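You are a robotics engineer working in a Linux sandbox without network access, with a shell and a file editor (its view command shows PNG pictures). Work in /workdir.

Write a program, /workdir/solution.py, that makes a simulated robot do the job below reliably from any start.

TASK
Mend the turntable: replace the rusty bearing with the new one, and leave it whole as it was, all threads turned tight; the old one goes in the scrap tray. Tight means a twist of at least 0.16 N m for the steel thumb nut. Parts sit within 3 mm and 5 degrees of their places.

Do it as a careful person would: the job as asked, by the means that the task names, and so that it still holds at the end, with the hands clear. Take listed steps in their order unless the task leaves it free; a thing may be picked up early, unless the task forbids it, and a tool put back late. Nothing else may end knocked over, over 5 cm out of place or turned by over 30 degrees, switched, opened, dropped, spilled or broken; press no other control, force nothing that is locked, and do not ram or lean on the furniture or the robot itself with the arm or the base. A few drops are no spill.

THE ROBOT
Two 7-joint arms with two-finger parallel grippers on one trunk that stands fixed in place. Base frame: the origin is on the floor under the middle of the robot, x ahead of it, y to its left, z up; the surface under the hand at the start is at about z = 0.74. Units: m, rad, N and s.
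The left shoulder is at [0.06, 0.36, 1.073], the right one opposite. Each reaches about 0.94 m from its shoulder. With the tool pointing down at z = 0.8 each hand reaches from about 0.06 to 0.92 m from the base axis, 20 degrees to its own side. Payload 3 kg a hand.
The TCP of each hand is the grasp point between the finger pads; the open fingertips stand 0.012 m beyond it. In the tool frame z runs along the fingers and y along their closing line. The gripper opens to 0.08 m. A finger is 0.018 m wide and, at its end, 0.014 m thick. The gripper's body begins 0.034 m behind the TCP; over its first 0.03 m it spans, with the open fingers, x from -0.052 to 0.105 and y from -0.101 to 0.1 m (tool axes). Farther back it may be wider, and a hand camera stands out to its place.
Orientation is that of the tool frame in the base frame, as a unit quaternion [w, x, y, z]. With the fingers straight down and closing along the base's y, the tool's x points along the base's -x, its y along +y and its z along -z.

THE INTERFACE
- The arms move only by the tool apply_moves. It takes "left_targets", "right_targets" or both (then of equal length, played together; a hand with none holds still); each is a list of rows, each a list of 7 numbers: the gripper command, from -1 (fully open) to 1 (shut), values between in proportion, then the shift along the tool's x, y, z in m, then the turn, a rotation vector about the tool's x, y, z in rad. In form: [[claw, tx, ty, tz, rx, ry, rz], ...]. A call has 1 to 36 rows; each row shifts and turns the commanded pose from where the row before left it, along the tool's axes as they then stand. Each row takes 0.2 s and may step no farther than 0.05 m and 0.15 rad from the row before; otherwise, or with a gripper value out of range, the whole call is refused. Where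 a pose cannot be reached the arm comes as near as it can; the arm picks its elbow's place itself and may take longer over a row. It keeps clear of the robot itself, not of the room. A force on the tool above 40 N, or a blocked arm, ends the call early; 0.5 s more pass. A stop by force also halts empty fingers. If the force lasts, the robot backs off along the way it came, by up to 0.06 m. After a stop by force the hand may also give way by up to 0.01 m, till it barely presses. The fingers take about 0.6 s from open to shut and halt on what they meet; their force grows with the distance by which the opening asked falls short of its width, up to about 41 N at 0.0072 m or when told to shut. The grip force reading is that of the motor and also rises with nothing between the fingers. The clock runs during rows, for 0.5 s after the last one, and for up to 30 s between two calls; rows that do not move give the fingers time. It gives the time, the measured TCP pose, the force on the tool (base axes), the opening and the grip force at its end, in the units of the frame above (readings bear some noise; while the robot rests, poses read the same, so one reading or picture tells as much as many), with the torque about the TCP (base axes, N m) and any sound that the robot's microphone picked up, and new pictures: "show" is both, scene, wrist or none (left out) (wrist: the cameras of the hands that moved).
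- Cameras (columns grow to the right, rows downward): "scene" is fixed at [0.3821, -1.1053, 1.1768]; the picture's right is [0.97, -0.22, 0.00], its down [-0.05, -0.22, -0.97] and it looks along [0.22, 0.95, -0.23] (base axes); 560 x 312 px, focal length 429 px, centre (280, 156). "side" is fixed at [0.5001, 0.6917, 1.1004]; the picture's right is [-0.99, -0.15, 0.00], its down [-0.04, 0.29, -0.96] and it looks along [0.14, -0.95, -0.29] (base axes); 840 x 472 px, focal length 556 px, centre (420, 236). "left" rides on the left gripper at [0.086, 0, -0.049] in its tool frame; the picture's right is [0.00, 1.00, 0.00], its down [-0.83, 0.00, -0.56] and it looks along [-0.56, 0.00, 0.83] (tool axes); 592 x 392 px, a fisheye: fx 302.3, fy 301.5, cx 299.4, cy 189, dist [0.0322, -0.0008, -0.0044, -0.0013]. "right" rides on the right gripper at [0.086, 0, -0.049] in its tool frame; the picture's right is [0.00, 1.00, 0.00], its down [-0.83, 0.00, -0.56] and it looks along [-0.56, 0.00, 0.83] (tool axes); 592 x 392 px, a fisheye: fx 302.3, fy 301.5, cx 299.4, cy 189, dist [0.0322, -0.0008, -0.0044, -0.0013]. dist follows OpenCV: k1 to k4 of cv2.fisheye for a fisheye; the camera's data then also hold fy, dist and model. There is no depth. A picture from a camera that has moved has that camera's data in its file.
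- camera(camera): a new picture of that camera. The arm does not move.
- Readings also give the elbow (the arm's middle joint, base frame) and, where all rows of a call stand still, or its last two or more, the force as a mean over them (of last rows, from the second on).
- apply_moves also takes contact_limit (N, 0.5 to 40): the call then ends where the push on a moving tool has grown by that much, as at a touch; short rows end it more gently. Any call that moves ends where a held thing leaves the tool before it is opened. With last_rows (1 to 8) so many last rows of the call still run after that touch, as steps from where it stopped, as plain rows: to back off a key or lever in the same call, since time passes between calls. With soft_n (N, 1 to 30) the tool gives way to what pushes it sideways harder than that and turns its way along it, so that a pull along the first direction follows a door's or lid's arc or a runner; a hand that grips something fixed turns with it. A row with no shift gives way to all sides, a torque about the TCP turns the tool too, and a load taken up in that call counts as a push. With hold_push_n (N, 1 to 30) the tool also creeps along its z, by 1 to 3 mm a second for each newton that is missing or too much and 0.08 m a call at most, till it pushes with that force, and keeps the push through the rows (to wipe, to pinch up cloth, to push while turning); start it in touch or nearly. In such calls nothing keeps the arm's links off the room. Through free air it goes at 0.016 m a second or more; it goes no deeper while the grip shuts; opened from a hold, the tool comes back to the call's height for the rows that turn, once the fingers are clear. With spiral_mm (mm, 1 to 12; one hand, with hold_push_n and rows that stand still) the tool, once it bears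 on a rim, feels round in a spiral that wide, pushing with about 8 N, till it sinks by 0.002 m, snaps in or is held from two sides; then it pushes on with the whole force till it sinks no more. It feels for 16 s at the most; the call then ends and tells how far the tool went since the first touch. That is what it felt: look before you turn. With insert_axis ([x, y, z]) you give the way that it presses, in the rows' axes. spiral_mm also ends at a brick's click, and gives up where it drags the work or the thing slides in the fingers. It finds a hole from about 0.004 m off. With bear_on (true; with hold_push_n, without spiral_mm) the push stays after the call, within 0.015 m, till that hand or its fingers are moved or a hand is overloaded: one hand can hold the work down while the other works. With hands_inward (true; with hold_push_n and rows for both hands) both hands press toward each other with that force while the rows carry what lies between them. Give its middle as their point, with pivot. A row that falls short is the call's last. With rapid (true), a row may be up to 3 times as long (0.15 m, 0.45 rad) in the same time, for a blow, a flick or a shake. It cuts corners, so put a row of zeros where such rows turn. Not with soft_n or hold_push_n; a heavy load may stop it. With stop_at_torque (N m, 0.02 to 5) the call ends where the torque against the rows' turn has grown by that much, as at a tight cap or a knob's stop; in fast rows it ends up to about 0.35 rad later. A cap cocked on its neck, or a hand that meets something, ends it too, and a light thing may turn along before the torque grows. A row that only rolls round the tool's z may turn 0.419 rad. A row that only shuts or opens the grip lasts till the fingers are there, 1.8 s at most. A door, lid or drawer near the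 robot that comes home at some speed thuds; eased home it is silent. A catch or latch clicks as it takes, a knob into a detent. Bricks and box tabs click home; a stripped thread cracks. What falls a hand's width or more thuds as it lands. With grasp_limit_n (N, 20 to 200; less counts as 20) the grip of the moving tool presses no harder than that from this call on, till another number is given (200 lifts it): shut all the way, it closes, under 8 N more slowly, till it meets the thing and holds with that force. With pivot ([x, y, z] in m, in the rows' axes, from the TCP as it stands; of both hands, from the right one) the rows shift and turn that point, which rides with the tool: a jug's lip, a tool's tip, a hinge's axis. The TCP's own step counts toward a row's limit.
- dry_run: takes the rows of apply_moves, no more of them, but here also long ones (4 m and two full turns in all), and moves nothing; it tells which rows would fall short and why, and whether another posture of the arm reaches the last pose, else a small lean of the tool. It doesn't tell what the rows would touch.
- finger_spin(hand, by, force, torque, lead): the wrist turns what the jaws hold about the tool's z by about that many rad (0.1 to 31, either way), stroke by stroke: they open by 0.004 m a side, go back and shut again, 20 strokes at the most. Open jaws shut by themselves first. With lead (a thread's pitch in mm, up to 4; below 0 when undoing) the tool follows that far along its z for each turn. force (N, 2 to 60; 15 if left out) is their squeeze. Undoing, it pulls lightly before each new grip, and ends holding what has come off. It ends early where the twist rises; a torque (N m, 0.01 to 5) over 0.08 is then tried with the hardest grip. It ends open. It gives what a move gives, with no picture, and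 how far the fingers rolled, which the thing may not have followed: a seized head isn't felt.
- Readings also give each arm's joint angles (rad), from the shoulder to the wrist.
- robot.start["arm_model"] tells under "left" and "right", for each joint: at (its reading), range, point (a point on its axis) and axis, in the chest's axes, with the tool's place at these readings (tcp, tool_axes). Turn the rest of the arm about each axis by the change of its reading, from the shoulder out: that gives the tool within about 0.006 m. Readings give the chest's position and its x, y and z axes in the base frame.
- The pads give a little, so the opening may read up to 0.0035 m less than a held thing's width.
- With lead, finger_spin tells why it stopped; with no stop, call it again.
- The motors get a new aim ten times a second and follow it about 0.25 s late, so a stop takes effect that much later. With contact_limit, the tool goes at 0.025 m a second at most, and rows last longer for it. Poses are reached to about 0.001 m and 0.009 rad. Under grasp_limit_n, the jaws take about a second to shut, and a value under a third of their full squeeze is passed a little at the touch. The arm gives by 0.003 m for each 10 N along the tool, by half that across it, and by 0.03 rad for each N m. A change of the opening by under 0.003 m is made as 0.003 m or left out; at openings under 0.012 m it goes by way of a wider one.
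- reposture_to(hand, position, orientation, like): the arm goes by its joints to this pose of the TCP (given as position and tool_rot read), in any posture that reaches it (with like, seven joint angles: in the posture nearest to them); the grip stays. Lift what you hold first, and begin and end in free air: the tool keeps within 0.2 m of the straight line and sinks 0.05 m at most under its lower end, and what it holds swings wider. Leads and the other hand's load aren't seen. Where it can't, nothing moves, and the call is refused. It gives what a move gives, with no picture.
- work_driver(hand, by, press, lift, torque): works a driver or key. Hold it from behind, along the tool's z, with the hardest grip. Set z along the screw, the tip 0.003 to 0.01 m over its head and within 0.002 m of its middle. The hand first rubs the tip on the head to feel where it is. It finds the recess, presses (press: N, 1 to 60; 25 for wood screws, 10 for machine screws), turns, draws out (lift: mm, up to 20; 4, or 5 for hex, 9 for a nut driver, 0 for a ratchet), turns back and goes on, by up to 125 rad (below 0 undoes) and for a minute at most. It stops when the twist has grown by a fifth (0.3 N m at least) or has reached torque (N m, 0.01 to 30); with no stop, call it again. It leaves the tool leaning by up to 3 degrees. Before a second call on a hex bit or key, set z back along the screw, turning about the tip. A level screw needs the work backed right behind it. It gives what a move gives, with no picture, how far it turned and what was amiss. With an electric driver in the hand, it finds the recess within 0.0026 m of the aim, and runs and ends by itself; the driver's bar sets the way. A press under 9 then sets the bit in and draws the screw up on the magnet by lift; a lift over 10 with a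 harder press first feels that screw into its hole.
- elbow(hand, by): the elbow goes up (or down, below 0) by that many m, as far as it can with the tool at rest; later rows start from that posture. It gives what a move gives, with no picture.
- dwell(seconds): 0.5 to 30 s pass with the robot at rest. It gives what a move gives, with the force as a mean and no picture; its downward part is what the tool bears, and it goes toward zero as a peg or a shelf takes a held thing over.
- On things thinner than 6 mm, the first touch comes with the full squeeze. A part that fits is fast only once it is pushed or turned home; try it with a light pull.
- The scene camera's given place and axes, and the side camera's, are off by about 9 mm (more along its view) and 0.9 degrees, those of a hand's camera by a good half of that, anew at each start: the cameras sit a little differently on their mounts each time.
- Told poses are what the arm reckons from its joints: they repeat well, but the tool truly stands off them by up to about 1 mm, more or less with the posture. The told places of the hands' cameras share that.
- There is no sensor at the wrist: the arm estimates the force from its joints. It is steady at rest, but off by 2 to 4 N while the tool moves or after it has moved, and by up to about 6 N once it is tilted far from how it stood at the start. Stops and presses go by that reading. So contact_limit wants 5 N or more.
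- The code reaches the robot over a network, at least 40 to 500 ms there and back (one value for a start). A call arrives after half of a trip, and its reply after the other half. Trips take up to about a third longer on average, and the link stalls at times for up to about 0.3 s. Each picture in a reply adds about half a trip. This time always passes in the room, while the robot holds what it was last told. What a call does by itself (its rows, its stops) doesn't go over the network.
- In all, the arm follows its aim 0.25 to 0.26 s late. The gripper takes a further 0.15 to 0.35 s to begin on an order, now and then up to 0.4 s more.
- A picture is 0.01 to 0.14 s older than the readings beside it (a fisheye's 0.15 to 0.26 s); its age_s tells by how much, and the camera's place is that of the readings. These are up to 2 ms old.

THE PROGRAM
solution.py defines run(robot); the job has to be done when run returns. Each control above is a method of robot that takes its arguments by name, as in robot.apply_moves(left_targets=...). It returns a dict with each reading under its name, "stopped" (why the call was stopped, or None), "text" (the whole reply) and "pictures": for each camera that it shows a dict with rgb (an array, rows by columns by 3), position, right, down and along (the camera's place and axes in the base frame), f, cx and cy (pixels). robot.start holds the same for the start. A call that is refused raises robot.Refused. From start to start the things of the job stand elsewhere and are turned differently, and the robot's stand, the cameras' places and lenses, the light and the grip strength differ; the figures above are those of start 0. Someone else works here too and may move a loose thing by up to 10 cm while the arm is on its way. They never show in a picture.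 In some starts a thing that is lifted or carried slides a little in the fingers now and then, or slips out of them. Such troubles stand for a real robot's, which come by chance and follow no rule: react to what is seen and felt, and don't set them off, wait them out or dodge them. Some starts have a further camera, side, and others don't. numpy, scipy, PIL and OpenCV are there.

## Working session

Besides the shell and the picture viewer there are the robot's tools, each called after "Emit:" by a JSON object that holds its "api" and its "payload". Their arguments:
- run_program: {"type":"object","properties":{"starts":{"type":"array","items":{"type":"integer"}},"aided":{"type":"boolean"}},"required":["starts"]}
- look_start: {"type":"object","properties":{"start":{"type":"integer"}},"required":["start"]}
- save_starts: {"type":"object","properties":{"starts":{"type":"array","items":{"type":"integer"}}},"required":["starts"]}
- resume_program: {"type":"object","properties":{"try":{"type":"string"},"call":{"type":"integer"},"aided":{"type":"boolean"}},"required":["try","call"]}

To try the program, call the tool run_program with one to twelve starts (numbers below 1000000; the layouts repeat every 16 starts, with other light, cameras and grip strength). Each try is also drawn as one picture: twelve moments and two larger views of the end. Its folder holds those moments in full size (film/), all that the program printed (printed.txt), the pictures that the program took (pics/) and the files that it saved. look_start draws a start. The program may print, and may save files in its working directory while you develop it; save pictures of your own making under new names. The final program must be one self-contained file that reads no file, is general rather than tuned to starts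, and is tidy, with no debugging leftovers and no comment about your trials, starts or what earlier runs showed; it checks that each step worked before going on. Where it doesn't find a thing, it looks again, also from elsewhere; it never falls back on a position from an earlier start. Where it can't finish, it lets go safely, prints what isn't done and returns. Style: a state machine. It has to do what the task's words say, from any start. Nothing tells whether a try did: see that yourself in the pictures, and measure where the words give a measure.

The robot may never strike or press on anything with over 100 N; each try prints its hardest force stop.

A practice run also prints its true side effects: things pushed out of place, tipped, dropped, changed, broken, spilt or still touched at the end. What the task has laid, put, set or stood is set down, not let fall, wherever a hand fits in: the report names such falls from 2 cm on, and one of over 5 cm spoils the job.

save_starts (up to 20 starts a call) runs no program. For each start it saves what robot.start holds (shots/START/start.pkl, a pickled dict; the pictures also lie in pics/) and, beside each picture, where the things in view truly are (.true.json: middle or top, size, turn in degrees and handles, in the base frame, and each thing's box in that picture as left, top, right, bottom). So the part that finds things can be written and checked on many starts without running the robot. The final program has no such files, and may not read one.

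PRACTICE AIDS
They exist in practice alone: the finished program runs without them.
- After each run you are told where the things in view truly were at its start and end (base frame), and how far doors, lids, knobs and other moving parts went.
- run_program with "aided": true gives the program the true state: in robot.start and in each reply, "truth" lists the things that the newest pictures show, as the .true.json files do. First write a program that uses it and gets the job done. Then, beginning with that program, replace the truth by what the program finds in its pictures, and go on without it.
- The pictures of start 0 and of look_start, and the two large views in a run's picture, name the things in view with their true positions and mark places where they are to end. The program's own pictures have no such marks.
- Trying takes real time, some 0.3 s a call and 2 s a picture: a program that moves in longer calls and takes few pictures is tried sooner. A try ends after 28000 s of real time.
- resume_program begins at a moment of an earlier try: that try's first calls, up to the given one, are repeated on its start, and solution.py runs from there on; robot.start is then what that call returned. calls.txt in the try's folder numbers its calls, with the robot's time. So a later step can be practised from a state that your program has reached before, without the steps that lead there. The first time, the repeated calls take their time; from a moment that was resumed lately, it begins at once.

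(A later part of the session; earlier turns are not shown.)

```bash
cd /workdir && cat src/p1_head.py src/p2_view.py
```

```text
"""Mend the turntable: strip the spindle, scrap the rusty bearing, fit the new one and rebuild the stack.

Parts are handled with the tool leaning by 45 degrees, camera uppermost: the spindle then passes
between palm and camera, and the camera looks straight down on whatever is between the fingers.
Only the nut is turned with the tool upright.
"""
from collections import Counter, namedtuple

import cv2
import numpy as np
from scipy.optimize import least_squares
from scipy.spatial.transform import Rotation

UP = np.array([0.0, 0.0, 1.0])

# Sizes and heights of the things of the job, in m.
TABLE = 0.740
BASE_SIZE = np.array([0.120, 0.090])
BASE_TOP = TABLE + 0.030
SPINDLE_TOP = TABLE + 0.123
TRAY_WIDTH = 0.095
TRAY_FLOOR = TABLE + 0.004
TRAY_RIM = TABLE + 0.016
THREAD_PITCH = 0.00125
THREAD_TURNS = 6

# The rings are radii on a part's upper face, each with its colour.
Part = namedtuple("Part", "name diameter height bore bevel seat rings")
RUSTY = Part("rusty bearing", 0.032, 0.012, 0.011, 0.0, TABLE + 0.032, ((0.008, "brown"), (0.013, "brown")))
NEW = Part("new bearing", 0.032, 0.012, 0.011, 0.0, TABLE + 0.032, ((0.0105, "blue"), (0.0068, "pale")))
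DISC = Part("black index disc", 0.048, 0.014, 0.011, 0.0, TABLE + 0.044, ((0.011, "black"), (0.020, "black")))
SLEEVE = Part("brass sleeve", 0.022, 0.018, 0.011, 0.0, TABLE + 0.058, ((0.0083, "brass"),))
PLATTER = Part("white platter", 0.058, 0.012, 0.011, 0.0, TABLE + 0.076, ((0.017, "white"), (0.025, "white")))
COLLAR = Part("blue collar", 0.028, 0.011, 0.011, 0.0, TABLE + 0.088, ((0.008, "blue"), (0.012, "blue")))
NUT = Part("steel thumb nut", 0.029, 0.014, 0.009, 0.0, TABLE + 0.100, ((0.008, "pale"), (0.012, "pale")))
CAP = Part("red dust cap", 0.016, 0.016, 0.0, 0.003, TABLE + 0.115, ((0.0055, "red"),))
UPPER_PARTS = [DISC, SLEEVE, PLATTER, COLLAR, NUT, CAP]


def heading(angle):
    """Level unit vectors at the given angles."""
    return np.stack([np.cos(angle), np.sin(angle), np.zeros_like(angle, dtype=float)], axis=-1)


def at_height(point, z):
    return np.array([point[0], point[1], z])


def gap(a, b):
    """Distance between two points as seen from above."""
    return float(np.hypot(a[0] - b[0], a[1] - b[1]))


def ramp(value, low, high):
    """0 at low, 1 at high, linear in between."""
    return np.clip((value - low) / (high - low), 0.0, 1.0)


def box_corners(xs, ys, zs):
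    return np.array([[x, y, z] for x in xs for y in ys for z in zs])


# ---------------------------------------------------------------------------------------------- pictures

class View:
    """A picture of a hand's fisheye camera, with the geometry that maps the room into it."""

    def __init__(self, picture, tcp, tool_axes, opening, mount):
        self.told_origin = np.array(picture["position"])
        self.told_axes = np.array([picture["right"], picture["down"], picture["along"]]).T
        self.focal = np.array([picture["f"], picture["fy"]])
        self.middle = np.array([picture["cx"], picture["cy"]])
        self.distortion = np.r_[np.array(picture["dist"])[::-1], 1.0]
        self.remount(mount)
        rgb = picture["rgb"].astype(np.float32)
        dimmest = rgb.min(axis=2)
        white = np.median(rgb[dimmest >= np.percentile(dimmest, 65)], axis=0)
        self.rgb = cv2.GaussianBlur(rgb / np.maximum(white, 1), (0, 0), 0.7)
        self.visible = np.zeros(dimmest.shape, np.float32)
        self.visible[3:-3, 3:-3] = 1
        for side in (-1, 1):
            pad = box_corners((-0.010, 0.010), side * (opening / 2 + np.array([0.001, 0.016])), (-0.012, 0.013))
            shank = box_corners((-0.012, 0.012), side * (opening / 2 + np.array([0.006, 0.034])), (-0.036, -0.008))
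            for corners in (pad, shank):
                self.cover(self.visible, tcp + corners @ tool_axes.T)

    def remount(self, mount):
        """Correct the told place of the camera by a shift and a turn in its own axes."""
        self.origin = self.told_origin + self.told_axes @ mount[:3]
        self.axes = self.told_axes @ Rotation.from_rotvec(mount[3:]).as_matrix()

    def project(self, points):
        local = (points - self.origin) @ self.axes
        across = np.maximum(np.hypot(local[..., 0], local[..., 1]), 1e-9)
        angle = np.minimum(np.arctan2(across, local[..., 2]), 1.5)
        scale = angle * np.polyval(self.distortion, angle ** 2) / across
        return self.middle + self.focal * local[..., :2] * scale[..., None]

    def cover(self, mask, points):
        """Clear the part of a mask that a convex body with these corners hides."""
        hull = cv2.convexHull(np.round(self.project(points)).astype(np.int32))
        cv2.fillConvexPoly(mask, hull, 0)
        cv2.polylines(mask, [hull], True, 0, 5)

    @staticmethod
    def sample(image, pixels):
        """Values of an image at an array of pixel positions; 0 outside of it."""
        flat = pixels.reshape(-1, 2).astype(np.float32)
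        grid = np.resize(flat, (len(flat) // 1024 + 1, 1024, 2))
        values = cv2.remap(image, grid, None, cv2.INTER_LINEAR).reshape(-1, *image.shape[2:])
        return values[:len(flat)].reshape(pixels.shape[:-1] + image.shape[2:])

    def read(self, image, points):
        return self.sample(image, self.project(points))

    def likeness(self, colour):
        """How well each pixel fits a named colour, from 0 to 1."""
        light = self.rgb.max(axis=2)
        red, green, blue = np.moveaxis(self.rgb, 2, 0) / (light + 0.05)
        grey = ramp(np.ptp(self.rgb, axis=2) / (light + 0.05), 0.22, 0.13)
        tests = {
            "red": lambda: ramp(red - np.maximum(green, blue), 0.38, 0.50),
            "green": lambda: ramp(green - np.maximum(red, blue), 0.12, 0.25),
            "blue": lambda: ramp(blue - np.maximum(red, green), 0.15, 0.28),
            "brown": lambda: ramp(red - green, 0.05, 0.14) * ramp(red - green, 0.52, 0.42) * ramp(green - blue, -0.03, 0.02),
            "brass": lambda: ramp(green - blue, 0.25, 0.38) * ramp(red - green, 0.02, 0.10),
            "tan": lambda: ramp(green - blue, 0.08, 0.14) * ramp(red - green, 0.22, 0.16) * ramp(red - green, 0.0, 0.04),
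            "slate": lambda: ramp(light, 0.82, 0.70) * ramp(blue - red, 0.42, 0.32) * ramp(np.maximum(red, green) - blue, 0.12, 0.05),
            "black": lambda: grey * ramp(light, 0.55, 0.42),
            "pale": lambda: ramp(np.ptp(self.rgb, axis=2) / (light + 0.05), 0.45, 0.30) * ramp(light, 0.28, 0.40),
            "white": lambda: grey * ramp(light, 0.55, 0.70),
        }
        return (tests[colour]() * self.visible).astype(np.float32)

    def edges(self, points, along, outward, reach, visible, rising=False):
        """Look for the edge nearest to each point of an outline, up to reach pixels to either side.

        Returns the edges' pixels, their normals in the picture and their weights.
        With rising, only edges that get brighter outward count.
        """
        pixels = self.project(points)
        normals = (self.project(points + 1e-4 * along) - pixels)[:, ::-1] * [1, -1]
        normals /= np.linalg.norm(normals, axis=1)[:, None] + 1e-12
        normals[np.sum(normals * (self.project(points + 1e-4 * outward) - pixels), axis=1) < 0] *= -1
        steps = np.arange(-reach - 1, reach + 1.01, 0.5)
        lines = pixels[:, None] + steps[:, None] * normals[:, None]
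        profile = self.sample(self.rgb, lines)
        slope = profile[:, 2:] - profile[:, :-2]
        strength = np.maximum(slope.mean(axis=2), 0) if rising else np.sqrt((slope ** 2).mean(axis=2))
        best = 1 + np.argmax((strength * (1 - 0.5 * (steps[1:-1] / (reach + 1)) ** 2))[:, 1:-1], axis=1)
        before, peak, after = (strength[np.arange(len(best)), best + k] for k in (-1, 0, 1))
        offset = steps[best + 1] + np.clip(0.25 * (after - before) / (2 * peak - before - after + 1e-6), -0.5, 0.5)
        weights = ramp(peak, 0.01, 0.05) * (peak >= np.maximum(before, after)) * (self.sample(visible, lines).min(axis=1) > 0.9)
        return pixels + offset[:, None] * normals, normals, weights


def level_grid(centre, half, step, z):
    """A square grid of points on a level plane, indexed by x, then y."""
    span = np.arange(-round(half / step), round(half / step) + 1) * step
    x, y = np.meshgrid(centre[0] + span, centre[1] + span, indexing="ij")
    return np.stack([x, y, np.full_like(x, z)], axis=-1)


def misfit(view, points, edges):
    """Weighted distances, in pixels, from outline points to the edges that were found for them."""
    pixels, normals, weights = edges
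    return weights * np.sum((view.project(points) - pixels) * normals, axis=1)


def best_rectangle(fits, grid, size, margin, corner_marks=None, marks_at=None):
    """Pose (x, y, yaw) and score of the rectangle that best holds a patch in a map of fitting colour."""
    step = grid[1, 0, 0] - grid[0, 0, 0]
    offsets = level_grid((0, 0), np.hypot(*size) / 2 + 2 * margin, step, 0)
    best = (None, -np.inf)
    for yaw in np.arange(0, np.pi, np.pi / 36):
        local = np.abs(offsets @ heading(np.array([yaw, yaw + np.pi / 2])).T)
        beyond = (local - size / 2).max(axis=2)
        inside, around = beyond < 0, (beyond > margin / 2) & (beyond < 1.5 * margin)
        score = cv2.filter2D(fits, -1, (inside / inside.sum() - around / around.sum()).astype(np.float32))
        if corner_marks is not None:
            near = np.linalg.norm(local - marks_at, axis=2) < 1.5 * step
            score += cv2.filter2D(corner_marks, -1, (near / near.sum()).astype(np.float32))
        index = np.unravel_index(score.argmax(), score.shape)
        if score[index] > best[1]:
            best = (np.r_[grid[index][:2], yaw], float(score[index]))
    return best


# ---------------------------------------------------------------------------------------------- the base

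SCREWS = box_corners((-0.049, 0.049), (-0.0338, 0.0338), (BASE_TOP + 0.001,))


def placed(points, pose):
    """Points given in the base's own axes, with the base at the pose (x, y, yaw)."""
    return Rotation.from_rotvec(UP * pose[2]).apply(points) + at_height(pose, 0)


def spot_base(view, centre, half):
    """Rough pose and score of the base: a dark rectangle with a bright screw in each corner."""
    grid = level_grid(centre, half + 0.1, 0.002, BASE_TOP)
    slate = view.read(view.likeness("slate"), grid)
    light = view.read(view.rgb.mean(axis=2), grid)
    ring = (np.abs(np.linalg.norm(level_grid((0, 0), 0.008, 0.002, 0), axis=2) - 0.006) < 0.001).astype(np.uint8)
    surround = cv2.dilate(light, ring)
    dots = ramp(light / (surround + 0.02), 1.03, 1.25) * (surround < 0.75)
    return best_rectangle(slate, grid, BASE_SIZE, 0.012, cv2.dilate(dots, np.ones((5, 5))), SCREWS[-1, :2])


def find_screw(view, point, visible):
    """Middle of the bright screw head near a point, or None where it is hidden."""
    offsets = level_grid((0, 0), 0.007, 0.00035, 0)
    radius = np.linalg.norm(offsets, axis=2)
    ring, disc = (radius > 0.005) & (radius < 0.0065), radius < 0.0046
    for _ in range(5):
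        light = view.read(view.rgb, point + offsets).mean(axis=2)
        ground = np.median(light[ring]) + 0.02
        head = ramp(light / ground, 1.1, 1.5) * disc
        if head.sum() < 20:
            return None
        point = point + np.tensordot(head, offsets, 2) / head.sum()
    bare = ground < 0.7 and np.percentile(light[ring], 95) < 1.35 * ground
    return point if bare and view.read(visible, point + offsets[disc]).min() > 0.9 else None


class BaseSighting:
    """The screws and the upper edges of the base, as measured in one view around a supposed pose."""

    def __init__(self, view, pose, hiding=()):
        self.view = view
        visible = view.visible.copy()
        for body in hiding:
            view.cover(visible, body)
        seen = [find_screw(view, screw, visible) for screw in placed(SCREWS, pose)]
        self.screws = SCREWS[[point is not None for point in seen]]
        self.screw_pixels = view.project(np.array([point for point in seen if point is not None]).reshape(-1, 3))
        outward = heading(np.repeat(np.arange(4) * np.pi / 2, 16))
        along = np.cross(UP, outward) * np.tile(np.linspace(-0.42, 0.42, 16), 4)[:, None]
        self.rim = (outward / 2 + along) * np.r_[BASE_SIZE + 0.0002, 0] + UP * BASE_TOP
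        rim, outward = placed(self.rim, pose), placed(outward, (0, 0, pose[2]))
        pixels, normals, weights = view.edges(rim, np.cross(UP, outward), outward, 3, visible, rising=True)
        self.edges = pixels, normals, weights * (np.sum((rim - view.origin) * outward, axis=1) > 0.002)

    def errors(self, pose, edge_weight):
        """Misfits in pixels, were the base at this pose."""
        return np.r_[(self.view.project(placed(self.screws, pose)) - self.screw_pixels).ravel(),
                     edge_weight * misfit(self.view, placed(self.rim, pose), self.edges)]

    def support(self, pose):
        """Number of screws, plus that of whole sides' worth of edge points, that agree with this pose."""
        errors = np.abs(self.errors(pose, 1.0))
        screws, edges = errors[:2 * len(self.screws)].reshape(-1, 2), errors[2 * len(self.screws):]
        return float(np.sum(screws.max(axis=1) < 2.5) + np.sum((edges < 1.5) & (self.edges[2] > 0.9)) / 16)


def fit_base(view, pose, hiding=()):
    """Refine the base's pose in a view; returns it with its support."""
    for edge_weight in (0.05, 0.4, 0.4):
        start, sighting = pose, BaseSighting(view, pose, hiding)
        pose = least_squares(lambda new: np.r_[sighting.errors(new, edge_weight), (new - start) * [50, 50, 5]],
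                             start, loss="soft_l1", f_scale=0.3, x_scale=[1e-3, 1e-3, 1e-2]).x
    return pose, sighting.support(pose)


def fit_mount(views, poses):
    """The camera's true mounting and the base's pose that best explain several views of the base."""
    spread = np.array([0.005] * 3 + [0.010] * 3)

    def errors(unknowns):
        for view in views:
            view.remount(unknowns[:6])
        return np.concatenate([0.3 * unknowns[:6] / spread] + [each.errors(unknowns[6:], edge_weight) for each in sightings])

    unknowns = np.r_[np.zeros(6), poses[0]]
    for edge_weight in (0.05, 0.2, 0.4):
        sightings = [BaseSighting(view, pose) for view, pose in zip(views, poses)]
        unknowns = least_squares(errors, unknowns, loss="soft_l1", f_scale=0.3, x_scale=np.r_[spread, 1e-3, 1e-3, 1e-2]).x
        poses = [unknowns[6:]] * len(views)
        errors(unknowns)
    return unknowns[:6], unknowns[6:], min(each.support(unknowns[6:]) for each in sightings)
```

```bash
cd /workdir && cat src/p3_parts.py src/p4_hand.py
```

```text
# ---------------------------------------------------------------------------------------------- parts and trays

Pose = namedtuple("Pose", "centre axis")


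def circle(axis, count):
    """Unit vectors all round an axis."""
    first = np.cross(axis, UP if abs(axis[2]) < 0.9 else heading(0.0))
    first /= np.linalg.norm(first)
    angles = np.arange(count)[:, None] * 2 * np.pi / count
    return np.cos(angles) * first + np.sin(angles) * np.cross(axis, first)


def cylinder(centre, diameter, height, axis=UP):
    """Points on both rims of a cylinder."""
    rim = centre + circle(axis, 24) * diameter / 2
    return np.vstack([rim - axis * height / 2, rim + axis * height / 2])


def part_outline(part, pose, eye):
    """Points, tangents and outward directions of a part's silhouette, and then of its bore's near rim."""
    sight = eye - pose.centre
    near = 1.0 if sight @ pose.axis > 0 else -1.0
    out = circle(pose.axis, 48)
    ends = np.where(out @ sight > part.diameter / 2, -near, near) * part.height / 2
    points = pose.centre + out * part.diameter / 2 + np.minimum(ends, part.height / 2 - part.bevel)[:, None] * pose.axis
    if part.bore:
        points = np.vstack([points, pose.centre + out[::2] * part.bore / 2 + pose.axis * near * part.height / 2])
        out = np.vstack([out, out[::2]])
    return points, np.cross(pose.axis, out), out


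def fit_part(view, part, pose, rise=0.0):
    """Refine a part's place on its outline, and tell the share of it that agrees; rise is how far the height may be off."""
    spread, start = np.array([0.01, 0.01, rise + 1e-6]), pose.centre
    for reach in (4, 2, 2):
        points, along, outward = part_outline(part, pose, view.origin)
        edges = view.edges(points, along, outward, reach, view.visible)
        result = least_squares(lambda shift: np.r_[misfit(view, points + shift, edges), (pose.centre + shift - start) / spread],
                               np.zeros(3), loss="cauchy", f_scale=reach / 3, x_scale=np.minimum(spread, 1e-3))
        pose = Pose(pose.centre + result.x, pose.axis)
    agrees = edges[2] * (np.abs(result.fun[:-3]) < 1.3 * edges[2])
    return pose, float(agrees.sum() / max(np.sum(view.read(view.visible, points) > 0.9), 16))


def face_colours(view, part, top, visible):
    """How well the rings round the middle of a level face have the part's colours, from 0 to 1."""
    rings = [(top + circle(UP, 36) * radius, view.likeness(colour) * visible) for radius, colour in part.rings]
    return min(view.read(fits, ring).sum() / max(view.read(visible, ring).sum(), 8) for ring, fits in rings)


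def resemblance(view, part, centre):
    """How much a place looks like the part lying flat: by its colours, its dark bore and its contrast with the ground."""
    top, out = centre + UP * part.height / 2, circle(UP, 36)
    face, ground = top + out * (part.diameter / 2 - 0.003), top + out * (part.diameter / 2 + 0.007)
    seen = view.read(view.visible, face) * view.read(view.visible, ground)
    contrast = ramp(np.abs(view.read(view.rgb, face) - view.read(view.rgb, ground)).max(axis=1), 0.04, 0.10)
    score = face_colours(view, part, top, view.visible) * (contrast @ seen) / max(seen.sum(), 24)
    if part.bore:
        score *= ramp(np.median(view.read(view.rgb, top + out * part.bore / 5).max(axis=1)), 0.62, 0.48)
    return float(score)


def spot_part(view, part, centre, half, floor):
    """The likeliest places of a part that lies flat at this height, by its rims and its colour."""
    pixel = np.linalg.norm(view.origin - at_height(centre, floor)) / view.focal[0]
    step = max(pixel, 0.0005)
    grid = level_grid(centre, half + part.diameter / 2, step, floor + part.height)
    image, visible = view.read(view.rgb, grid), cv2.erode(view.read(view.visible, grid), np.ones((3, 3)))
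    dx, dy = np.gradient(image, axis=(0, 1))
    power = (dx ** 2 + dy ** 2).mean(axis=2) + (0.012 * step / pixel) ** 2
    straight, slanted = (dx ** 2 - dy ** 2).mean(axis=2) * visible / power, (2 * dx * dy).mean(axis=2) * visible / power
    offsets = level_grid((0, 0), part.diameter / 2 + 2 * step, step, 0)
    radius, twice = np.linalg.norm(offsets, axis=2), 2 * np.arctan2(offsets[..., 1], offsets[..., 0])

    def mean(field, kernel, factor=1.0):
        return cv2.filter2D(field.astype(np.float32), -1, (factor * kernel / kernel.sum()).astype(np.float32))

    rims = [np.exp(-((radius - size / 2) / step) ** 2) for size in (part.diameter, part.bore) if size]
    score = np.mean([mean(straight, rim, np.cos(twice)) + mean(slanted, rim, np.sin(twice)) for rim in rims], axis=0)
    size, colour = part.rings[0]
    score *= ramp(mean(view.read(view.likeness(colour), grid), np.exp(-((radius - size) / step) ** 2)), 0.1, 0.5)
    score *= np.abs(grid[..., :2] - centre[:2]).max(axis=2) <= half
    peaks = (score >= cv2.dilate(score, np.ones((7, 7)))) & (score > 0.15)
    return grid[peaks][np.argsort(-score[peaks])[:4]] - UP * part.height / 2


def find_part(view, part, centre, half, floor):
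    """All that looks like this part lying flat near a place, as (pose, score), the best first."""
    fits = [fit_part(view, part, Pose(place, UP)) for place in spot_part(view, part, centre, half, floor)]
    enough = (0.1, 0.3) if part.bore else (0.5, 0.75)
    return sorted([(pose, resemblance(view, part, pose.centre) * ramp(share, *enough)) for pose, share in fits], key=lambda fit: -fit[1])


def find_tray(view, colour, centre, half):
    """Pose (x, y, yaw) of the tray of this colour, or None."""
    grid = level_grid(centre, half + TRAY_WIDTH, 0.002, TRAY_RIM - 0.002)
    pose, score = best_rectangle(view.read(view.likeness(colour), grid), grid, np.full(2, TRAY_WIDTH), 0.006)
    return pose if score > 0.55 else None


# ---------------------------------------------------------------------------------------------- the hands

LEAN = np.radians(45)
GRIP_HEIGHT = 0.019                 # of the leaning TCP over a part's foot: the fingers' corners just clear the ground
HOVER = SPINDLE_TOP + 0.029         # TCP height at which a held part passes over the spindle
LOOKOUT = TABLE + 0.340
FULL_GRIP = 200
# Headings of the leaning tool against the line from the shoulder, best first. The mirrored ones lie most of a turn away.
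WORK_ANGLES = np.array([1.05, 0.8, 1.3, 0.55, 1.55, 1.8])
ALL_ANGLES = np.r_[WORK_ANGLES, 2 * np.pi - WORK_ANGLES]


class Setback(Exception):
    """A step has not worked."""


class Slipped(Exception):
    """The held part has left the fingers."""


def tool_axes(yaw, lean):
    """The tool leaning toward the heading yaw, camera uppermost, with its closing line level."""
    return Rotation.from_euler("ZY", [yaw, -lean]).as_matrix() @ np.diag([1.0, -1.0, -1.0])


class Hand:
    """One arm. Rows continue from the commanded pose, so that is tracked and checked against the readings."""

    def __init__(self, robot, name):
        self.robot, self.name = robot, name
        self.side = 1 if name == "left" else -1
        self.shoulder = np.array(robot.start["chest position"]) + [0.06, 0.36 * self.side, 0.0]
        self.reply = robot.start
        self.mount, self.calibrated = np.zeros(6), False
        self.claw, self.heard = -1.0, ""
        self.resync()

    def reading(self, name):
        return np.array(self.reply[f"{self.name}_{name}"])

    def measured_axes(self):
        return Rotation.from_quat(np.roll(self.reading("tool_rot"), -1)).as_matrix()

    def resync(self):
        """Take the measured pose as the commanded one; the last joint tells which full turn the yaw is in."""
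        self.point, self.axes = self.reading("position"), self.measured_axes()
        rough = self.yaw_at(self.point, self.reading("joint angles")[6] + np.pi)
        self.yaw = rough + (np.arctan2(self.axes[0, 1], -self.axes[1, 1]) - rough + np.pi) % (2 * np.pi) - np.pi
        self.lean = np.arctan2(self.axes[:, 2] @ heading(self.yaw), -self.axes[2, 2])

    def yaw_at(self, point, angle):
        return np.arctan2(point[1] - self.shoulder[1], point[0] - self.shoulder[0]) + self.side * angle

    def angle(self):
        return self.side * (self.yaw - self.yaw_at(self.point, 0.0))

    def slack(self, point, axes):
        """How much reach the arm has to spare in a pose."""
        wrist = point - 0.21 * axes[:, 2] - self.shoulder
        along = wrist @ axes[:, 2]
        return 0.719 - np.hypot(along, np.linalg.norm(wrist - along * axes[:, 2]) - 0.088)

    def drawn_in(self, point, axes, spare=0.004):
        """The point, moved toward the shoulder as far as the arm needs."""
        while self.slack(point, axes) < spare and gap(point, self.shoulder) > 0.3:
            point = point - 0.002 * heading(self.yaw_at(point, 0.0))
        return point

    def work_yaws(self, point, spare=0.015, angles=WORK_ANGLES):
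        """The headings, best first, with which the leaning tool can come down on a point."""
        yaws = [self.yaw_at(point, angle) for angle in angles]
        return [yaw for yaw in yaws if min(self.slack(at_height(point, z), tool_axes(yaw, LEAN)) for z in (point[2], HOVER)) > spare]

    def play(self, rows, **options):
        """Play rows, keeping what was heard meanwhile; returns why they were stopped, if they were."""
        self.reply = self.robot.apply_moves(**{f"{self.name}_targets": rows}, **options)
        self.heard += " ".join(line for line in self.reply["text"].splitlines() if line.startswith("heard"))
        stopped = self.reply["stopped"] or ""
        if "left the tool" in stopped:
            self.resync()
            raise Slipped()
        return stopped

    def send(self, rows, **options):
        """Play rows that end at the commanded pose; returns False where a touch ended them."""
        stopped = self.play(rows, **options)
        if "row's line" in stopped:
            return False
        error = self.reading("position") - self.point
        turned = Rotation.from_matrix(self.axes.T @ self.measured_axes()).magnitude()
        astray = np.linalg.norm(error) > 0.008 or turned > 0.04
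        if stopped or astray or "out of reach" in self.reply["text"]:
            self.resync()
        elif not options:
            self.point = self.point + 0.6 * error
        if stopped or astray:
            raise Setback(f"the {self.name} hand did not get where it was sent ({stopped[:80] or 'out of reach'})")
        return True

    def move(self, point, yaw=None, lean=None, step=0.03, rest=0, **options):
        """Go to a pose, then stand still for so many rows; returns False where a touch ended the move."""
        start, old = self.point, np.array([self.yaw, self.lean])
        new = np.array([self.yaw if yaw is None else yaw, self.lean if lean is None else lean])
        distance, turn = np.linalg.norm(point - start), np.linalg.norm(new - old)
        rolling = old[1] == new[1] == 0 and distance < 0.003
        count = int(np.ceil(max(1, distance / step, turn / (0.41 if rolling else 0.135))))
        shares = list(np.arange(1, count + 1) / count) + [1.0] * rest
        for first in range(0, len(shares), 36):
            rows = []
            for share in shares[first:first + 36]:
                self.yaw, self.lean = new if share == 1 else old + share * (new - old)
                place, axes = start + share * (point - start), tool_axes(self.yaw, self.lean)
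                if share < 1 and place[2] > HOVER - 0.001 and not rolling:
                    place = self.drawn_in(place, axes, min(0.004, self.slack(point, tool_axes(*new))))
                turning = Rotation.from_matrix(self.axes.T @ axes).as_rotvec()
                rows.append([self.claw, *map(float, (place - self.point) @ self.axes), *map(float, turning)])
                self.point, self.axes = place, axes
            if not self.send(rows, **options):
                line = (point - start) / max(distance, 1e-9)
                self.point = start + line * np.clip((self.reading("position") - start) @ line, 0, distance)
                return False
        return True

    def lift_to(self, z, **options):
        return self.move(at_height(self.point, z), **options)

    def feel_to(self, z, limit):
        """Go slowly up or down to a height; returns False where a touch of limit newtons came first."""
        return self.lift_to(z, step=0.005, contact_limit=limit)

    def travel(self, point, yaw, lean=LEAN, rest=1):
        """Rise over all that stands on the table and go to a pose up there, or as near to it as the arm reaches."""
        if self.point[2] < HOVER - 0.001:
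            self.lift_to(HOVER)
        angle = self.side * (yaw - self.yaw_at(point, 0.0))
        if (self.lean > 0 or lean > 0) and (angle > np.pi) != (self.angle() > np.pi):
            gate = self.drawn_in(at_height(self.point, max(self.point[2], HOVER + 0.03)), tool_axes(0.0, 0.0), 0.02)
            for each in (self.angle(), angle):
                self.move(gate, self.yaw_at(gate, np.clip(each, 1.3, 2 * np.pi - 1.3)), 0.0)
        self.move(self.drawn_in(point, tool_axes(yaw, lean), 0.001), yaw, lean, rest=rest)

    def set_opening(self, width):
        """Set the opening that the next rows ask for."""
        self.claw = float(np.clip(1 - width / 0.04, -1, 1))

    def grip(self, width, **options):
        self.set_opening(width)
        self.send([[self.claw, 0, 0, 0, 0, 0, 0]], **options)

    def holds(self, width):
        return abs(self.reading("opening") - width + 0.001) < 0.003 and self.reading("grasp_force") > 8

    def push_down(self, force, **options):
        """Push straight down for a while."""
        self.play([[self.claw, 0, 0, 0, 0, 0, 0]] * 6, hold_push_n=force, insert_axis=list(map(float, -UP @ self.axes)), **options)
        self.resync()

    def turn_to_stop(self, angle, torque):
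        """Turn slowly about the vertical; returns whether the twist grew by that much on the way."""
        count = min(36, int(np.ceil(abs(angle) / 0.06)))
        stopped = self.play([[self.claw, 0, 0, 0, *map(float, UP @ self.axes * angle / count)]] * count, stop_at_torque=torque)
        self.resync()
        return bool(stopped)

    def look(self):
        picture = self.robot.camera(camera=self.name)["pictures"][self.name]
        return View(picture, self.reading("position"), self.measured_axes(), self.reading("opening"), self.mount)

    def look_down_on(self, point, z, back=0.035):
        """A view of a place, with the TCP at the height z and so far short of it."""
        yaw = (self.work_yaws(at_height(point, z)) or [self.yaw_at(point, min(WORK_ANGLES))])[0]
        self.travel(at_height(point, z) - back * heading(yaw), yaw, rest=2)
        return self.look()

    def withdraw(self):
        """Go up and out to this hand's own side."""
        point = np.array([0.40, 0.52 * self.side, TABLE + 0.38])
        if gap(point, self.point) > 0.01:
            self.travel(point, self.yaw_at(point, np.clip(self.angle(), 1.05, 2 * np.pi - 1.3)), self.lean, rest=0)


# ---------------------------------------------------------------------------------------------- room to work

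Block = namedtuple("Block", "pose size radius top hollow")
CLUTTER_TOP = TABLE + 0.08


def hand_points(opening):
    """Points all over the gripper, its camera and the wrist, in the tool's axes."""
    groups = [box_corners((-0.009, 0, 0.009), side * (opening / 2 + np.linspace(0, thick, 3)), (z,))
              for side in (-1, 1) for z, thick in ((0.013, 0.013), (0.0, 0.015), (-0.012, 0.022), (-0.024, 0.030))]
    groups += [box_corners((-x, x), np.linspace(-0.1, 0.1, 17), (z,)) for x, z in ((0.018, -0.034), (0.028, -0.055), (0.032, -0.085))]
    groups.append(box_corners((-0.040, -0.052), (-0.018, 0, 0.018), np.linspace(-0.088, -0.048, 5)))
    groups.append(box_corners((0.06, 0.085, 0.105), (-0.02, 0, 0.02), (-0.065, -0.04)))
    groups += [circle(UP, 12) * 0.055 + UP * z for z in (-0.12, -0.16, -0.20)]
    return np.vstack(groups)


def block_distance(block, points):
    """Distance of points from a block's side as seen from above; below 0 within it."""
    local = np.abs((points - at_height(block.pose, 0)) @ heading(block.pose[2] + np.array([0, np.pi / 2])).T) - block.size / 2
    return np.linalg.norm(np.maximum(local, 0), axis=-1) + np.minimum(local.max(axis=-1), 0) - block.radius


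class Floor:
    """A map of where the table is bare, and of where it is covered by the mat."""

    STEP = 0.004

    def __init__(self, views, base, known):
        self.grid = level_grid(base, 0.44, self.STEP, TABLE)
        white = np.any([block_distance(block, self.grid) < 0.012 for block in known], axis=0)
        tan = np.zeros_like(white)
        for view in views:
            steep = np.linalg.norm((self.grid - view.origin)[..., :2], axis=2) < 1.3 * (view.origin[2] - TABLE)
            white |= steep & (view.read(view.likeness("white"), self.grid) > 0.5)
            tan |= steep & (view.read(view.likeness("tan"), self.grid) > 0.5)
        labels = cv2.connectedComponents(cv2.morphologyEx(white.astype(np.uint8), cv2.MORPH_OPEN, np.ones((3, 3))))[1]
        mat = labels == labels[len(labels) // 2, len(labels) // 2]
        bare = (mat | tan).astype(np.uint8)
        bare = cv2.morphologyEx(bare, cv2.MORPH_CLOSE, np.ones((3, 3)))
        bare[:np.argmax(mat.sum(axis=1) > 25)] = 1
        self.on_mat, self.off_clutter = (cv2.distanceTransform(np.pad(mask.astype(np.uint8), 1), cv2.DIST_L2, 5)[1:-1, 1:-1] * self.STEP
                                         for mask in (mat, bare))

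    def at(self, layer, points):
        return View.sample(layer, (points[..., 1::-1] - self.grid[0, 0, 1::-1]) / self.STEP)

    def clearance(self, points, blocks):
        """The least distance of points from the known things, and from all else that stands on the table."""
        least = np.maximum(self.at(self.off_clutter, points) - self.STEP, points[:, 2] - CLUTTER_TOP).min()
        for block in blocks:
            aside = block_distance(block, points)
            least = min(least, np.maximum(np.abs(aside) - 0.002 if block.hollow else aside, points[:, 2] - block.top).min())
        return least
```

```bash
cd /workdir && cat src/p5_job.py
```

```text
# ---------------------------------------------------------------------------------------------- the job

WHOLE = [NEW] + UPPER_PARTS
NUT_FREE_RISE = THREAD_PITCH * THREAD_TURNS
# Strokes that turn the nut: the tool's lean, and its first and last heading. Leaning outward gives reach, but shorter strokes.
STROKES = ((0.0, -0.25, 5.0), (-0.2, 1.9, 4.4), (-0.45, 2.2, 4.1))
NUT_JAWS = NUT.diameter + 0.013
TIGHT = 0.16
ROOM = 0.012                        # clearance round the hand that is as good as any more


def jaws_for(part):
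    return min(0.08, part.diameter + 0.018)


class Job:
    """The state machine. Each state is a method that returns the next one."""

    def __init__(self, robot):
        self.robot = robot
        self.hands = [Hand(robot, "left"), Hand(robot, "right")]
        self.hand = self.fitter = self.hands[0]     # the hand at work, and the one that works on the spindle
        self.base = self.floor = None
        self.overviews = []
        self.trays = {}
        self.stack = [RUSTY] + UPPER_PARTS
        self.loose = {}
        self.held, self.grip_height = None, GRIP_HEIGHT
        self.nut_engaged, self.nut_tight = True, False
        self.setbacks = Counter()

    def run(self):
        state = self.survey
        while state:
            try:
                state = state()
            except Slipped:
                print(f"The {self.held.name} slipped out of the fingers.")
                state = self.give_up
            except (Setback, self.robot.Refused) as trouble:
                print(f"Setback in '{state.__name__}': {trouble}")
                self.setbacks[state.__name__] += 1
                state = self.regroup if self.setbacks[state.__name__] < 3 and state != self.give_up else self.give_up if state != self.give_up else None

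    # ---- what is known of the table

    def blocks(self, without=None):
        """All known things as obstacles."""
        blocks = [Block(self.base, BASE_SIZE, 0, BASE_TOP + 0.002, False), Block(self.base, np.zeros(2), 0.009, SPINDLE_TOP + 0.008, False)]
        blocks += [Block(self.base, np.zeros(2), part.diameter / 2, part.seat + part.height, False) for part in self.stack]
        blocks += [Block(tray, np.full(2, TRAY_WIDTH - 0.003), 0, TRAY_RIM, True) for tray in self.trays.values()]
        return blocks + [Block(at_height(pose.centre, 0), np.zeros(2), part.diameter / 2, pose.centre[2] + part.height / 2, False)
                         for part, pose in self.loose.items() if part is not without]

    def approach(self, hand, point, opening, part, angles=ALL_ANGLES):
        """The heading with which a hand has room at a point, and how much; (None, -1) out of reach."""
        body, blocks = hand_points(opening), self.blocks(part)
        best = (None, -1)
        for yaw in hand.work_yaws(point, angles=angles):
            room = min(ROOM, self.floor.clearance(point + body @ tool_axes(yaw, LEAN).T, blocks))
            if room > best[1] + 0.0015 or room == ROOM:
                best = (yaw, room)
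            if room == ROOM:
                break
        return best

    def free_spot(self, part, hands):
        """The bare place on the mat, nearest to the turntable, where each of the hands has room for a part."""
        places = level_grid(self.base, 0.30, 0.01, TABLE + GRIP_HEIGHT).reshape(-1, 3)
        room = np.min([block_distance(block, places) for block in self.blocks()] + [self.floor.at(self.floor.on_mat, places)], axis=0)
        places = places[room > part.diameter / 2 + 0.028]
        for place in sorted(places, key=lambda place: gap(place, self.base) + 0.5 * gap(place, self.hand.shoulder)):
            if all(hand.work_yaws(place, 0.03) and self.approach(hand, place, jaws_for(part), part, WORK_ANGLES)[1] == ROOM for hand in hands):
                return place
        raise Setback(f"there is no room for the {part.name}")

    def in_scrap(self, part):
        tray = Block(self.trays["red"], np.full(2, TRAY_WIDTH), 0, TRAY_RIM, True)
        return part in self.loose and block_distance(tray, self.loose[part].centre) < -part.diameter / 2

    def ground_at(self, point):
        inside = any(block_distance(Block(tray, np.full(2, TRAY_WIDTH), 0, 0, True), point) < -0.01 for tray in self.trays.values())
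        return TRAY_FLOOR if inside else TABLE

    # ---- looking

    def use(self, hand):
        """Put this hand to work, with the other one out of its way and its camera calibrated."""
        for other in self.hands:
            if other is not hand:
                other.withdraw()
        self.hand = hand
        if self.base is not None and not hand.calibrated:
            self.calibrate()

    def sight_base(self, view, centre, half, least_support):
        """The base's pose in a view that shows it whole, or None."""
        pose, score = spot_base(view, centre, half)
        pose, support = fit_base(view, pose)
        if score < 0.9 or support < least_support:
            return None
        if self.base is not None:
            pose[2] = self.base[2] + (pose[2] - self.base[2] + np.pi / 2) % np.pi - np.pi / 2
        return pose

    def find_base(self):
        """Look for the turntable from high up, from one place after another; returns the view that shows it."""
        places = [(0.64, 0.04), (0.55, 0.20), (0.55, -0.15), (0.74, 0.10), (0.45, 0.0)]
        for place in ([] if self.base is None else [self.base]) + places:
            view = self.hand.look_down_on(place, LOOKOUT, 0.2 if self.held else 0.035)
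            pose = self.sight_base(view, place, 0.26, 2.5)
            if pose is not None:
                self.base = pose
                return view
        raise Setback("the turntable is not to be seen")

    def calibrate(self):
        """Find how the camera truly sits on the hand, from views of the base in several postures."""
        hand = self.hand
        hand.set_opening(0.08)
        views = [self.find_base(), hand.look_down_on(self.base, HOVER + 0.04)]
        for angle, z in ((1.0, 0.06), (2.7, 0.10), (4.4, 0.06)):
            hand.travel(at_height(self.base, HOVER + z), hand.yaw_at(self.base, angle), 0.0, rest=2)
            views.append(hand.look())
        found = [(view, self.sight_base(view, self.base, 0.03, 0)) for view in views]
        found = [(view, pose) for view, pose in found if pose is not None]
        if len(found) < 4:
            raise Setback("the base is not clear in enough views")
        mount, base, support = fit_mount(*zip(*found))
        if support < 2.5:
            raise Setback("the views of the base disagree")
        hand.mount, hand.calibrated, self.base = mount, True, base
        self.overviews += [view for view, _ in found]
        hand.move(hand.point, hand.yaw_at(self.base, 1.05))

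    def track_base(self, view, hiding=()):
        """Update the base's pose from a close view; returns whether it is still about where it was."""
        pose, support = fit_base(view, self.base, hiding)
        if support >= 2:
            self.base = pose
        return support >= 2

    def hover(self, z=HOVER):
        """Bring the leaning tool over the spindle, wherever that now is; returns the view from there."""
        hand = self.hand
        for _ in range(4):
            aim = at_height(self.base, z)
            yaws = hand.work_yaws(at_height(self.base, RUSTY.seat + GRIP_HEIGHT))
            if not yaws:
                raise Setback("the turntable is out of reach")
            hand.travel(aim - heading(yaws[0]) * (0.06 if self.held in (DISC, PLATTER) else 0.0), yaws[0], rest=2)
            view = hand.look()
            hiding = [cylinder(hand.point - UP * 0.01, self.held.diameter + 0.004, 0.02)] if self.held else []
            if not self.track_base(view, hiding):
                self.find_base()
            elif gap(self.base, aim) < 0.003:
                return view
        raise Setback("the turntable does not stay in view")

    def sits(self, view, part, rise=0.0):
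        """Whether a view shows the part's face on the spindle, at its seat or by rise above it."""
        top = part.seat + rise + part.height
        visible = view.visible.copy()
        if part.bore:
            view.cover(visible, cylinder(at_height(self.base, (top + SPINDLE_TOP) / 2), 0.008, SPINDLE_TOP - top))
        share = face_colours(view, part, at_height(self.base, top), visible)
        print("     sits", part.name, round(share, 2))
        return share > 0.4

    def sight_part(self, view, part, near, half):
        """Note where a loose part lies in a view; returns whether it is there."""
        others = [pose.centre for other, pose in self.loose.items() if other is not part] + [self.base]
        for pose, score in find_part(view, part, near, half, self.ground_at(near)):
            print('     seen', part.name, round(score, 2)) if score < 0.7 and half < 0.02 else 0
            if score > 0.5 and all(gap(pose.centre, other) > 0.015 for other in others):
                self.loose[part] = pose
                return True
        return False

    def sight_trays(self, view):
        """Note the trays that a view shows; returns their colours."""
        seen = {colour: find_tray(view, colour, self.trays.get(colour, self.base), 0.12 if colour in self.trays else 0.34) for colour in ("red", "green")}
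        self.trays.update({colour: pose for colour, pose in seen.items() if pose is not None})
        return [colour for colour, pose in seen.items() if pose is not None]

    # ---- handling

    def close_on(self, part, z):
        """Come down round a part and grip it; a little higher, where the fingers catch what it lies on."""
        hand, claw = self.hand, self.hand.claw
        if not hand.feel_to(z, 8) and hand.point[2] > z + 0.002:
            hand.feel_to(z, 6)
        if hand.point[2] > z + 0.003:
            raise Setback(f"the fingers met something on the way down to the {part.name}")
        for _ in range(2):
            hand.grip(0, grasp_limit_n=FULL_GRIP)
            if hand.holds(part.diameter):
                self.grip_height = GRIP_HEIGHT + hand.reading("position")[2] - z
                return
            print("     missed", part.name, hand.reading("opening"))
            hand.grip(0.04 * (1 - claw))
            hand.lift_to(hand.point[2] + 0.0015)
        raise Setback(f"the fingers did not close on the {part.name}")

    def check_hold(self):
        if not self.hand.holds(self.held.diameter):
            raise Slipped()

    def set_down(self, point, opening):
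        """Lower the held part on to the ground under the TCP, let go, and see that it lies there."""
        hand, part = self.hand, self.held
        hand.lift_to(point[2] + 0.014)
        hand.lift_to(point[2] - 0.004, step=0.003, contact_limit=6)
        if hand.point[2] > point[2] + 0.002:
            hand.lift_to(point[2] - 0.004, step=0.003, contact_limit=6)
        print("     down", part.name, round((hand.point[2] - point[2]) * 1e3, 1))
        hand.grip(opening)
        self.held = None
        self.loose[part] = Pose(point + UP * (part.height / 2 - GRIP_HEIGHT), UP)
        hand.lift_to(point[2] + 0.05, rest=2)
        if not self.sight_part(hand.look(), part, point, 0.015):
            raise Setback(f"the {part.name} is not where it was set down")

    def stroke(self):
        """The lean, and the lowest and highest yaw, of the longest stroke that the arm can make round the spindle."""
        hand = self.hand
        for lean, *angles in STROKES:
            yaws = sorted(hand.yaw_at(self.base, angle) for angle in angles)
            if min(hand.slack(at_height(self.base, z), tool_axes(yaw, lean)) for yaw in yaws for z in (NUT.seat, HOVER)) > 0.006:
                return lean, *yaws
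        raise Setback("the nut is out of reach")

    def come_round_nut(self, z):
        """Bring the fingers round the nut from above; two opposite views give the axis free of the camera's errors."""
        hand = self.hand
        self.hover(HOVER + 0.004)
        lean, low, high = self.stroke()
        hand.set_opening(NUT_JAWS)
        over = hand.drawn_in(at_height(self.base, hand.point[2]), tool_axes(0.0, 0.0), 0.008)
        seen = []
        for angle in (1.05, 1.05 + np.pi):
            hand.move(over, hand.yaw_at(self.base, angle), 0.0, rest=2)
            if not self.track_base(hand.look()):
                raise Setback("the base is not where it was")
            seen.append(self.base)
        print("     axis", ((seen[0] - seen[1]) * 1e3).round(1), lean)
        hand.move(over, hand.yaw_at(self.base, np.pi), lean)
        hand.move(at_height(np.mean(seen, axis=0), over[2]))
        if not hand.feel_to(z, 8) and not hand.feel_to(z, 6):
            raise Setback("the fingers met something on the way down to the nut")
        return low, high

    def grip_nut(self, yaw, force):
        """Open, turn back to a yaw and take the nut anew."""
        self.hand.move(self.hand.point, yaw)
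        self.hand.grip(0, grasp_limit_n=force)
        if not self.hand.holds(NUT.diameter):
            raise Setback("the fingers did not close on the nut")

    def turn_nut(self, turns, z, start, end):
        """Turn the nut anticlockwise (clockwise below 0) in strokes between two yaws, following its thread from the height z."""
        hand = self.hand
        count = int(np.ceil(turns * 2 * np.pi / (end - start)))
        for stroke in range(count):
            self.grip_nut(start, FULL_GRIP if stroke == 0 and turns > 0 else 25)
            rise = min(THREAD_PITCH * turns * (stroke + 1) / count, NUT_FREE_RISE)
            hand.move(at_height(hand.point, z + rise), start + 2 * np.pi * turns / count)
            hand.grip(NUT_JAWS)

    def twist_tight(self, start):
        """One slow clockwise stroke with the hardest grip; returns whether the nut has taken the twist that makes it tight."""
        hand = self.hand
        self.grip_nut(start, FULL_GRIP)
        zero, twists = hand.reading("ft_torque")[2], []
        if hand.turn_to_stop(-1.1, 1.5 * TIGHT):
            while len(twists) < 12 and sum(twist > 1.9 * TIGHT for twist in twists[:-2]) < 2:
                hand.move(hand.point, hand.yaw - 0.06, rest=1)
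                twists.append(hand.reading("ft_torque")[2] - max(zero, 0.0))
        print("     twist", zero, np.round(twists, 2))
        hand.grip(NUT_JAWS)
        return sum(twist > 1.9 * TIGHT for twist in twists) >= 2

    def leave_nut(self):
        hand = self.hand
        hand.move(hand.point, hand.yaw_at(self.base, np.pi))
        hand.lift_to(HOVER + 0.004)
        hand.move(hand.drawn_in(hand.point, tool_axes(0.0, 0.0), 0.008), lean=0.0)
        hand.move(hand.point, hand.yaw_at(self.base, 1.05))

    # ---- states

    def survey(self):
        """Find the turntable, the trays, the new bearing and the bare parts of the table."""
        self.use(self.hand)
        self.find_base()
        self.fitter = min(self.hands, key=lambda hand: gap(hand.shoulder, self.base))
        self.use(self.fitter)
        for shift in ((-0.06, 0.13), (-0.06, -0.13)):
            self.overviews.append(self.hand.look_down_on(self.base[:2] + shift, LOOKOUT))
            self.sight_trays(self.overviews[-1])
        if len(self.trays) < 2:
            raise Setback("a tray is not to be seen")
        self.floor = Floor(self.overviews, self.base, self.blocks())
        self.loose[NEW] = Pose(at_height(self.trays["green"], TRAY_FLOOR + NEW.height / 2), UP)
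        return self.decide

    def decide(self):
        """Choose the next step from what is held, what is on the spindle and what lies about."""
        stripped = self.stack == WHOLE[:len(self.stack)]
        if self.held is RUSTY and self.hand.work_yaws(at_height(self.trays["red"], TRAY_FLOOR + GRIP_HEIGHT)):
            return self.scrap
        if self.held:
            due = stripped and self.held is WHOLE[len(self.stack)] and self.hand is self.fitter
            return self.fit if due else self.park
        if not stripped:
            return self.unscrew if self.stack[-1] is NUT and self.nut_engaged else self.take_off
        if NUT in self.stack and not self.nut_tight:
            return self.tighten
        return self.inspect if self.stack == WHOLE and self.in_scrap(RUSTY) else self.fetch

    def unscrew(self):
        """Run the nut up to the end of its thread, where it rests loose."""
        self.use(self.fitter)
        z = NUT.seat + NUT.height
        self.turn_nut(THREAD_TURNS + 0.7, z, *self.come_round_nut(z))
        self.leave_nut()
        self.nut_engaged = False
        return self.decide

    def take_off(self):
        """Lift the top part off the spindle."""
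        self.use(self.fitter)
        hand, part = self.hand, self.stack[-1]
        rise = NUT_FREE_RISE if part is NUT else 0.0
        hand.set_opening(jaws_for(part))
        if not self.sits(self.hover(HOVER + 0.004), part, rise):
            raise Setback(f"the {part.name} is not on top of the stack")
        hand.move(at_height(self.base, HOVER))
        self.close_on(part, part.seat + rise + GRIP_HEIGHT)
        self.held = self.stack.pop()
        if not hand.feel_to(HOVER, 15) and not hand.feel_to(HOVER, 15):
            raise Setback(f"the {part.name} does not come off")
        self.check_hold()
        return self.decide

    def park(self):
        """Set the held part down on a bare place of the mat, within reach of the hand that takes it next."""
        hand, part = self.hand, self.held
        taker = min(self.hands, key=lambda each: gap(each.shoulder, self.trays["red"])) if part is RUSTY else self.fitter
        spot = self.free_spot(part, [hand, taker])
        hand.travel(at_height(spot, HOVER), self.approach(hand, spot, jaws_for(part), part)[0], rest=0)
        self.set_down(spot, jaws_for(part))
        return self.decide

    def scrap(self):
        """Set the rusty bearing down in the middle of the scrap tray."""
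        hand, opening = self.hand, RUSTY.diameter + 0.008
        for _ in range(4):
            spot = at_height(self.trays["red"], TRAY_FLOOR + GRIP_HEIGHT)
            yaw, room = self.approach(hand, spot, opening, RUSTY)
            print("     room scrap", round(room * 1e3, 1), yaw and round(hand.side * (yaw - hand.yaw_at(spot, 0)), 2))
            if yaw is None:
                return self.park
            hand.travel(at_height(spot, HOVER) - 0.05 * heading(yaw), yaw, rest=2)
            if "red" not in self.sight_trays(hand.look()) and "red" not in self.sight_trays(hand.look_down_on(spot, LOOKOUT)):
                raise Setback("the scrap tray is not to be seen")
            if gap(self.trays["red"], spot) < 0.008:
                spot = at_height(self.trays["red"], spot[2])
                hand.travel(at_height(spot, HOVER), yaw, rest=0)
                self.set_down(spot, opening)
                return self.decide
        raise Setback("the scrap tray does not stay in its place")

    def fetch(self):
        """Pick up the loose part that is due next, looking at it from high and from low on the way."""
        part = WHOLE[len(self.stack)] if self.in_scrap(RUSTY) else RUSTY
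        wanted = min(self.hands, key=lambda each: gap(each.shoulder, self.trays["red"])) if part is RUSTY else self.fitter
        for _ in range(5):
            point = self.loose[part].centre + UP * (GRIP_HEIGHT - part.height / 2)
            able = [hand for hand in [wanted] + self.hands if hand.work_yaws(point)]
            if not able:
                raise Setback(f"the {part.name} is out of reach")
            self.use(able[0])
            hand = self.hand
            opening = jaws_for(part) if self.ground_at(point) == TABLE else part.diameter + 0.012
            yaw, room = self.approach(hand, point, opening, part)
            print("     room", part.name, round(room * 1e3, 1), round(hand.side * (yaw - hand.yaw_at(point, 0)), 2))
            hand.set_opening(opening)
            hand.travel(at_height(point, HOVER), yaw, rest=2)
            view = hand.look()
            if part is NEW:
                self.sight_trays(view)
            if not self.sight_part(view, part, point, 0.015) and not self.sight_part(view, part, point, 0.13):
                raise Setback(f"the {part.name} is not to be seen")
            if gap(self.loose[part].centre, point) > 0.005:
                continue
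            hand.move(at_height(self.loose[part].centre, point[2] + 0.035), rest=2)
            if not self.sight_part(hand.look(), part, point, 0.008):
                continue
            hand.move(at_height(self.loose[part].centre, point[2] + 0.02))
            self.close_on(part, point[2])
            self.held = part
            del self.loose[part]
            hand.lift_to(HOVER)
            self.check_hold()
            return self.decide
        raise Setback(f"the {part.name} does not stay in its place")

    def fit(self):
        """Thread the held part on to the spindle, down to its seat."""
        hand, part = self.hand, self.held
        rise = NUT_FREE_RISE if part is NUT else 0.0
        view = self.hover()
        self.check_hold()
        expected = hand.reading("position") + UP * (part.height / 2 - self.grip_height)
        fits = [fit_part(view, part, Pose(place, UP), 0.001) for place in [expected, *spot_part(view, part, expected, 0.008, expected[2] - part.height / 2)]]
        pose, share = max(fits, key=lambda fit: fit[1])
        print("     held", part.name, ((pose.centre - expected) @ tool_axes(hand.yaw, 0) * 1e3).round(1), round(share, 2))
        if share < 0.3:
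            raise Setback(f"the {part.name} is not clear in the fingers")
        hand.move(hand.point + at_height(self.base, 0) - at_height(pose.centre, 0) - UP * 0.003)
        hand.heard = ""
        home = part.seat + rise + self.grip_height
        for _ in range(6):
            before = hand.reading("position")[2]
            hand.feel_to(home - 0.004, 7)
            print("     on", round((hand.reading("position")[2] - home) * 1e3, 1))
            if hand.reading("position")[2] > home + 0.002 and (part is CAP or hand.reading("position")[2] > before - 0.001):
                hand.push_down(15 if part is CAP else 8, spiral_mm=4)
                print("     wiggled", round((hand.point[2] - home) * 1e3, 1))
            if hand.reading("position")[2] < home + 0.002:
                break
        else:
            raise Setback(f"the {part.name} does not go down to its seat")
        for force in (14, 20, 26):
            if part is CAP and "snap" not in hand.heard:
                hand.push_down(force)
                print("     pushed", force, round((hand.point[2] - home) * 1e3, 1))
        hand.grip(jaws_for(part))
        self.stack.append(part)
        self.held = None
        if not self.sits(self.hover(HOVER + 0.004), part, rise):
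            raise Setback(f"the {part.name} does not sit on the stack")
        return self.decide

    def tighten(self):
        """Run the nut down, tighten it, and measure the twist that it takes."""
        self.use(self.fitter)
        z = NUT.seat + NUT.height + (0.0 if self.nut_engaged else NUT_FREE_RISE)
        low, high = self.come_round_nut(z)
        if not self.nut_engaged:
            self.nut_engaged = True
            self.turn_nut(0.25 - THREAD_TURNS, z, high, low)
        self.nut_tight = any(self.twist_tight(high) for _ in range(14))
        self.leave_nut()
        if not self.nut_tight or not self.sits(self.hover(HOVER + 0.004), NUT):
            raise Setback("the nut has not come down tight")
        return self.decide

    def inspect(self):
        """See that the rusty bearing lies in the scrap tray, and take the hands away."""
        view = self.hand.look_down_on(self.trays["red"], HOVER + 0.05)
        self.sight_trays(view)
        if not self.sight_part(view, RUSTY, self.trays["red"], 0.04) or not self.in_scrap(RUSTY):
            raise Setback("the rusty bearing is not in the scrap tray")
        self.hand.withdraw()
        print("The turntable is mended.")

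    def regroup(self):
        """After a setback: back off upward and take a fresh look."""
        if self.floor is None:
            return self.survey
        self.hand.lift_to(max(self.hand.point[2], HOVER))
        self.sight_trays(self.find_base())
        return self.decide

    def give_up(self):
        """Let go safely and tell what is left to do."""
        print("Not done.")
        self.hand.look_down_on(self.hand.point, HOVER + 0.05)
        self.hand.look_down_on(self.hand.point, LOOKOUT)


def run(robot):
    Job(robot).run()
```

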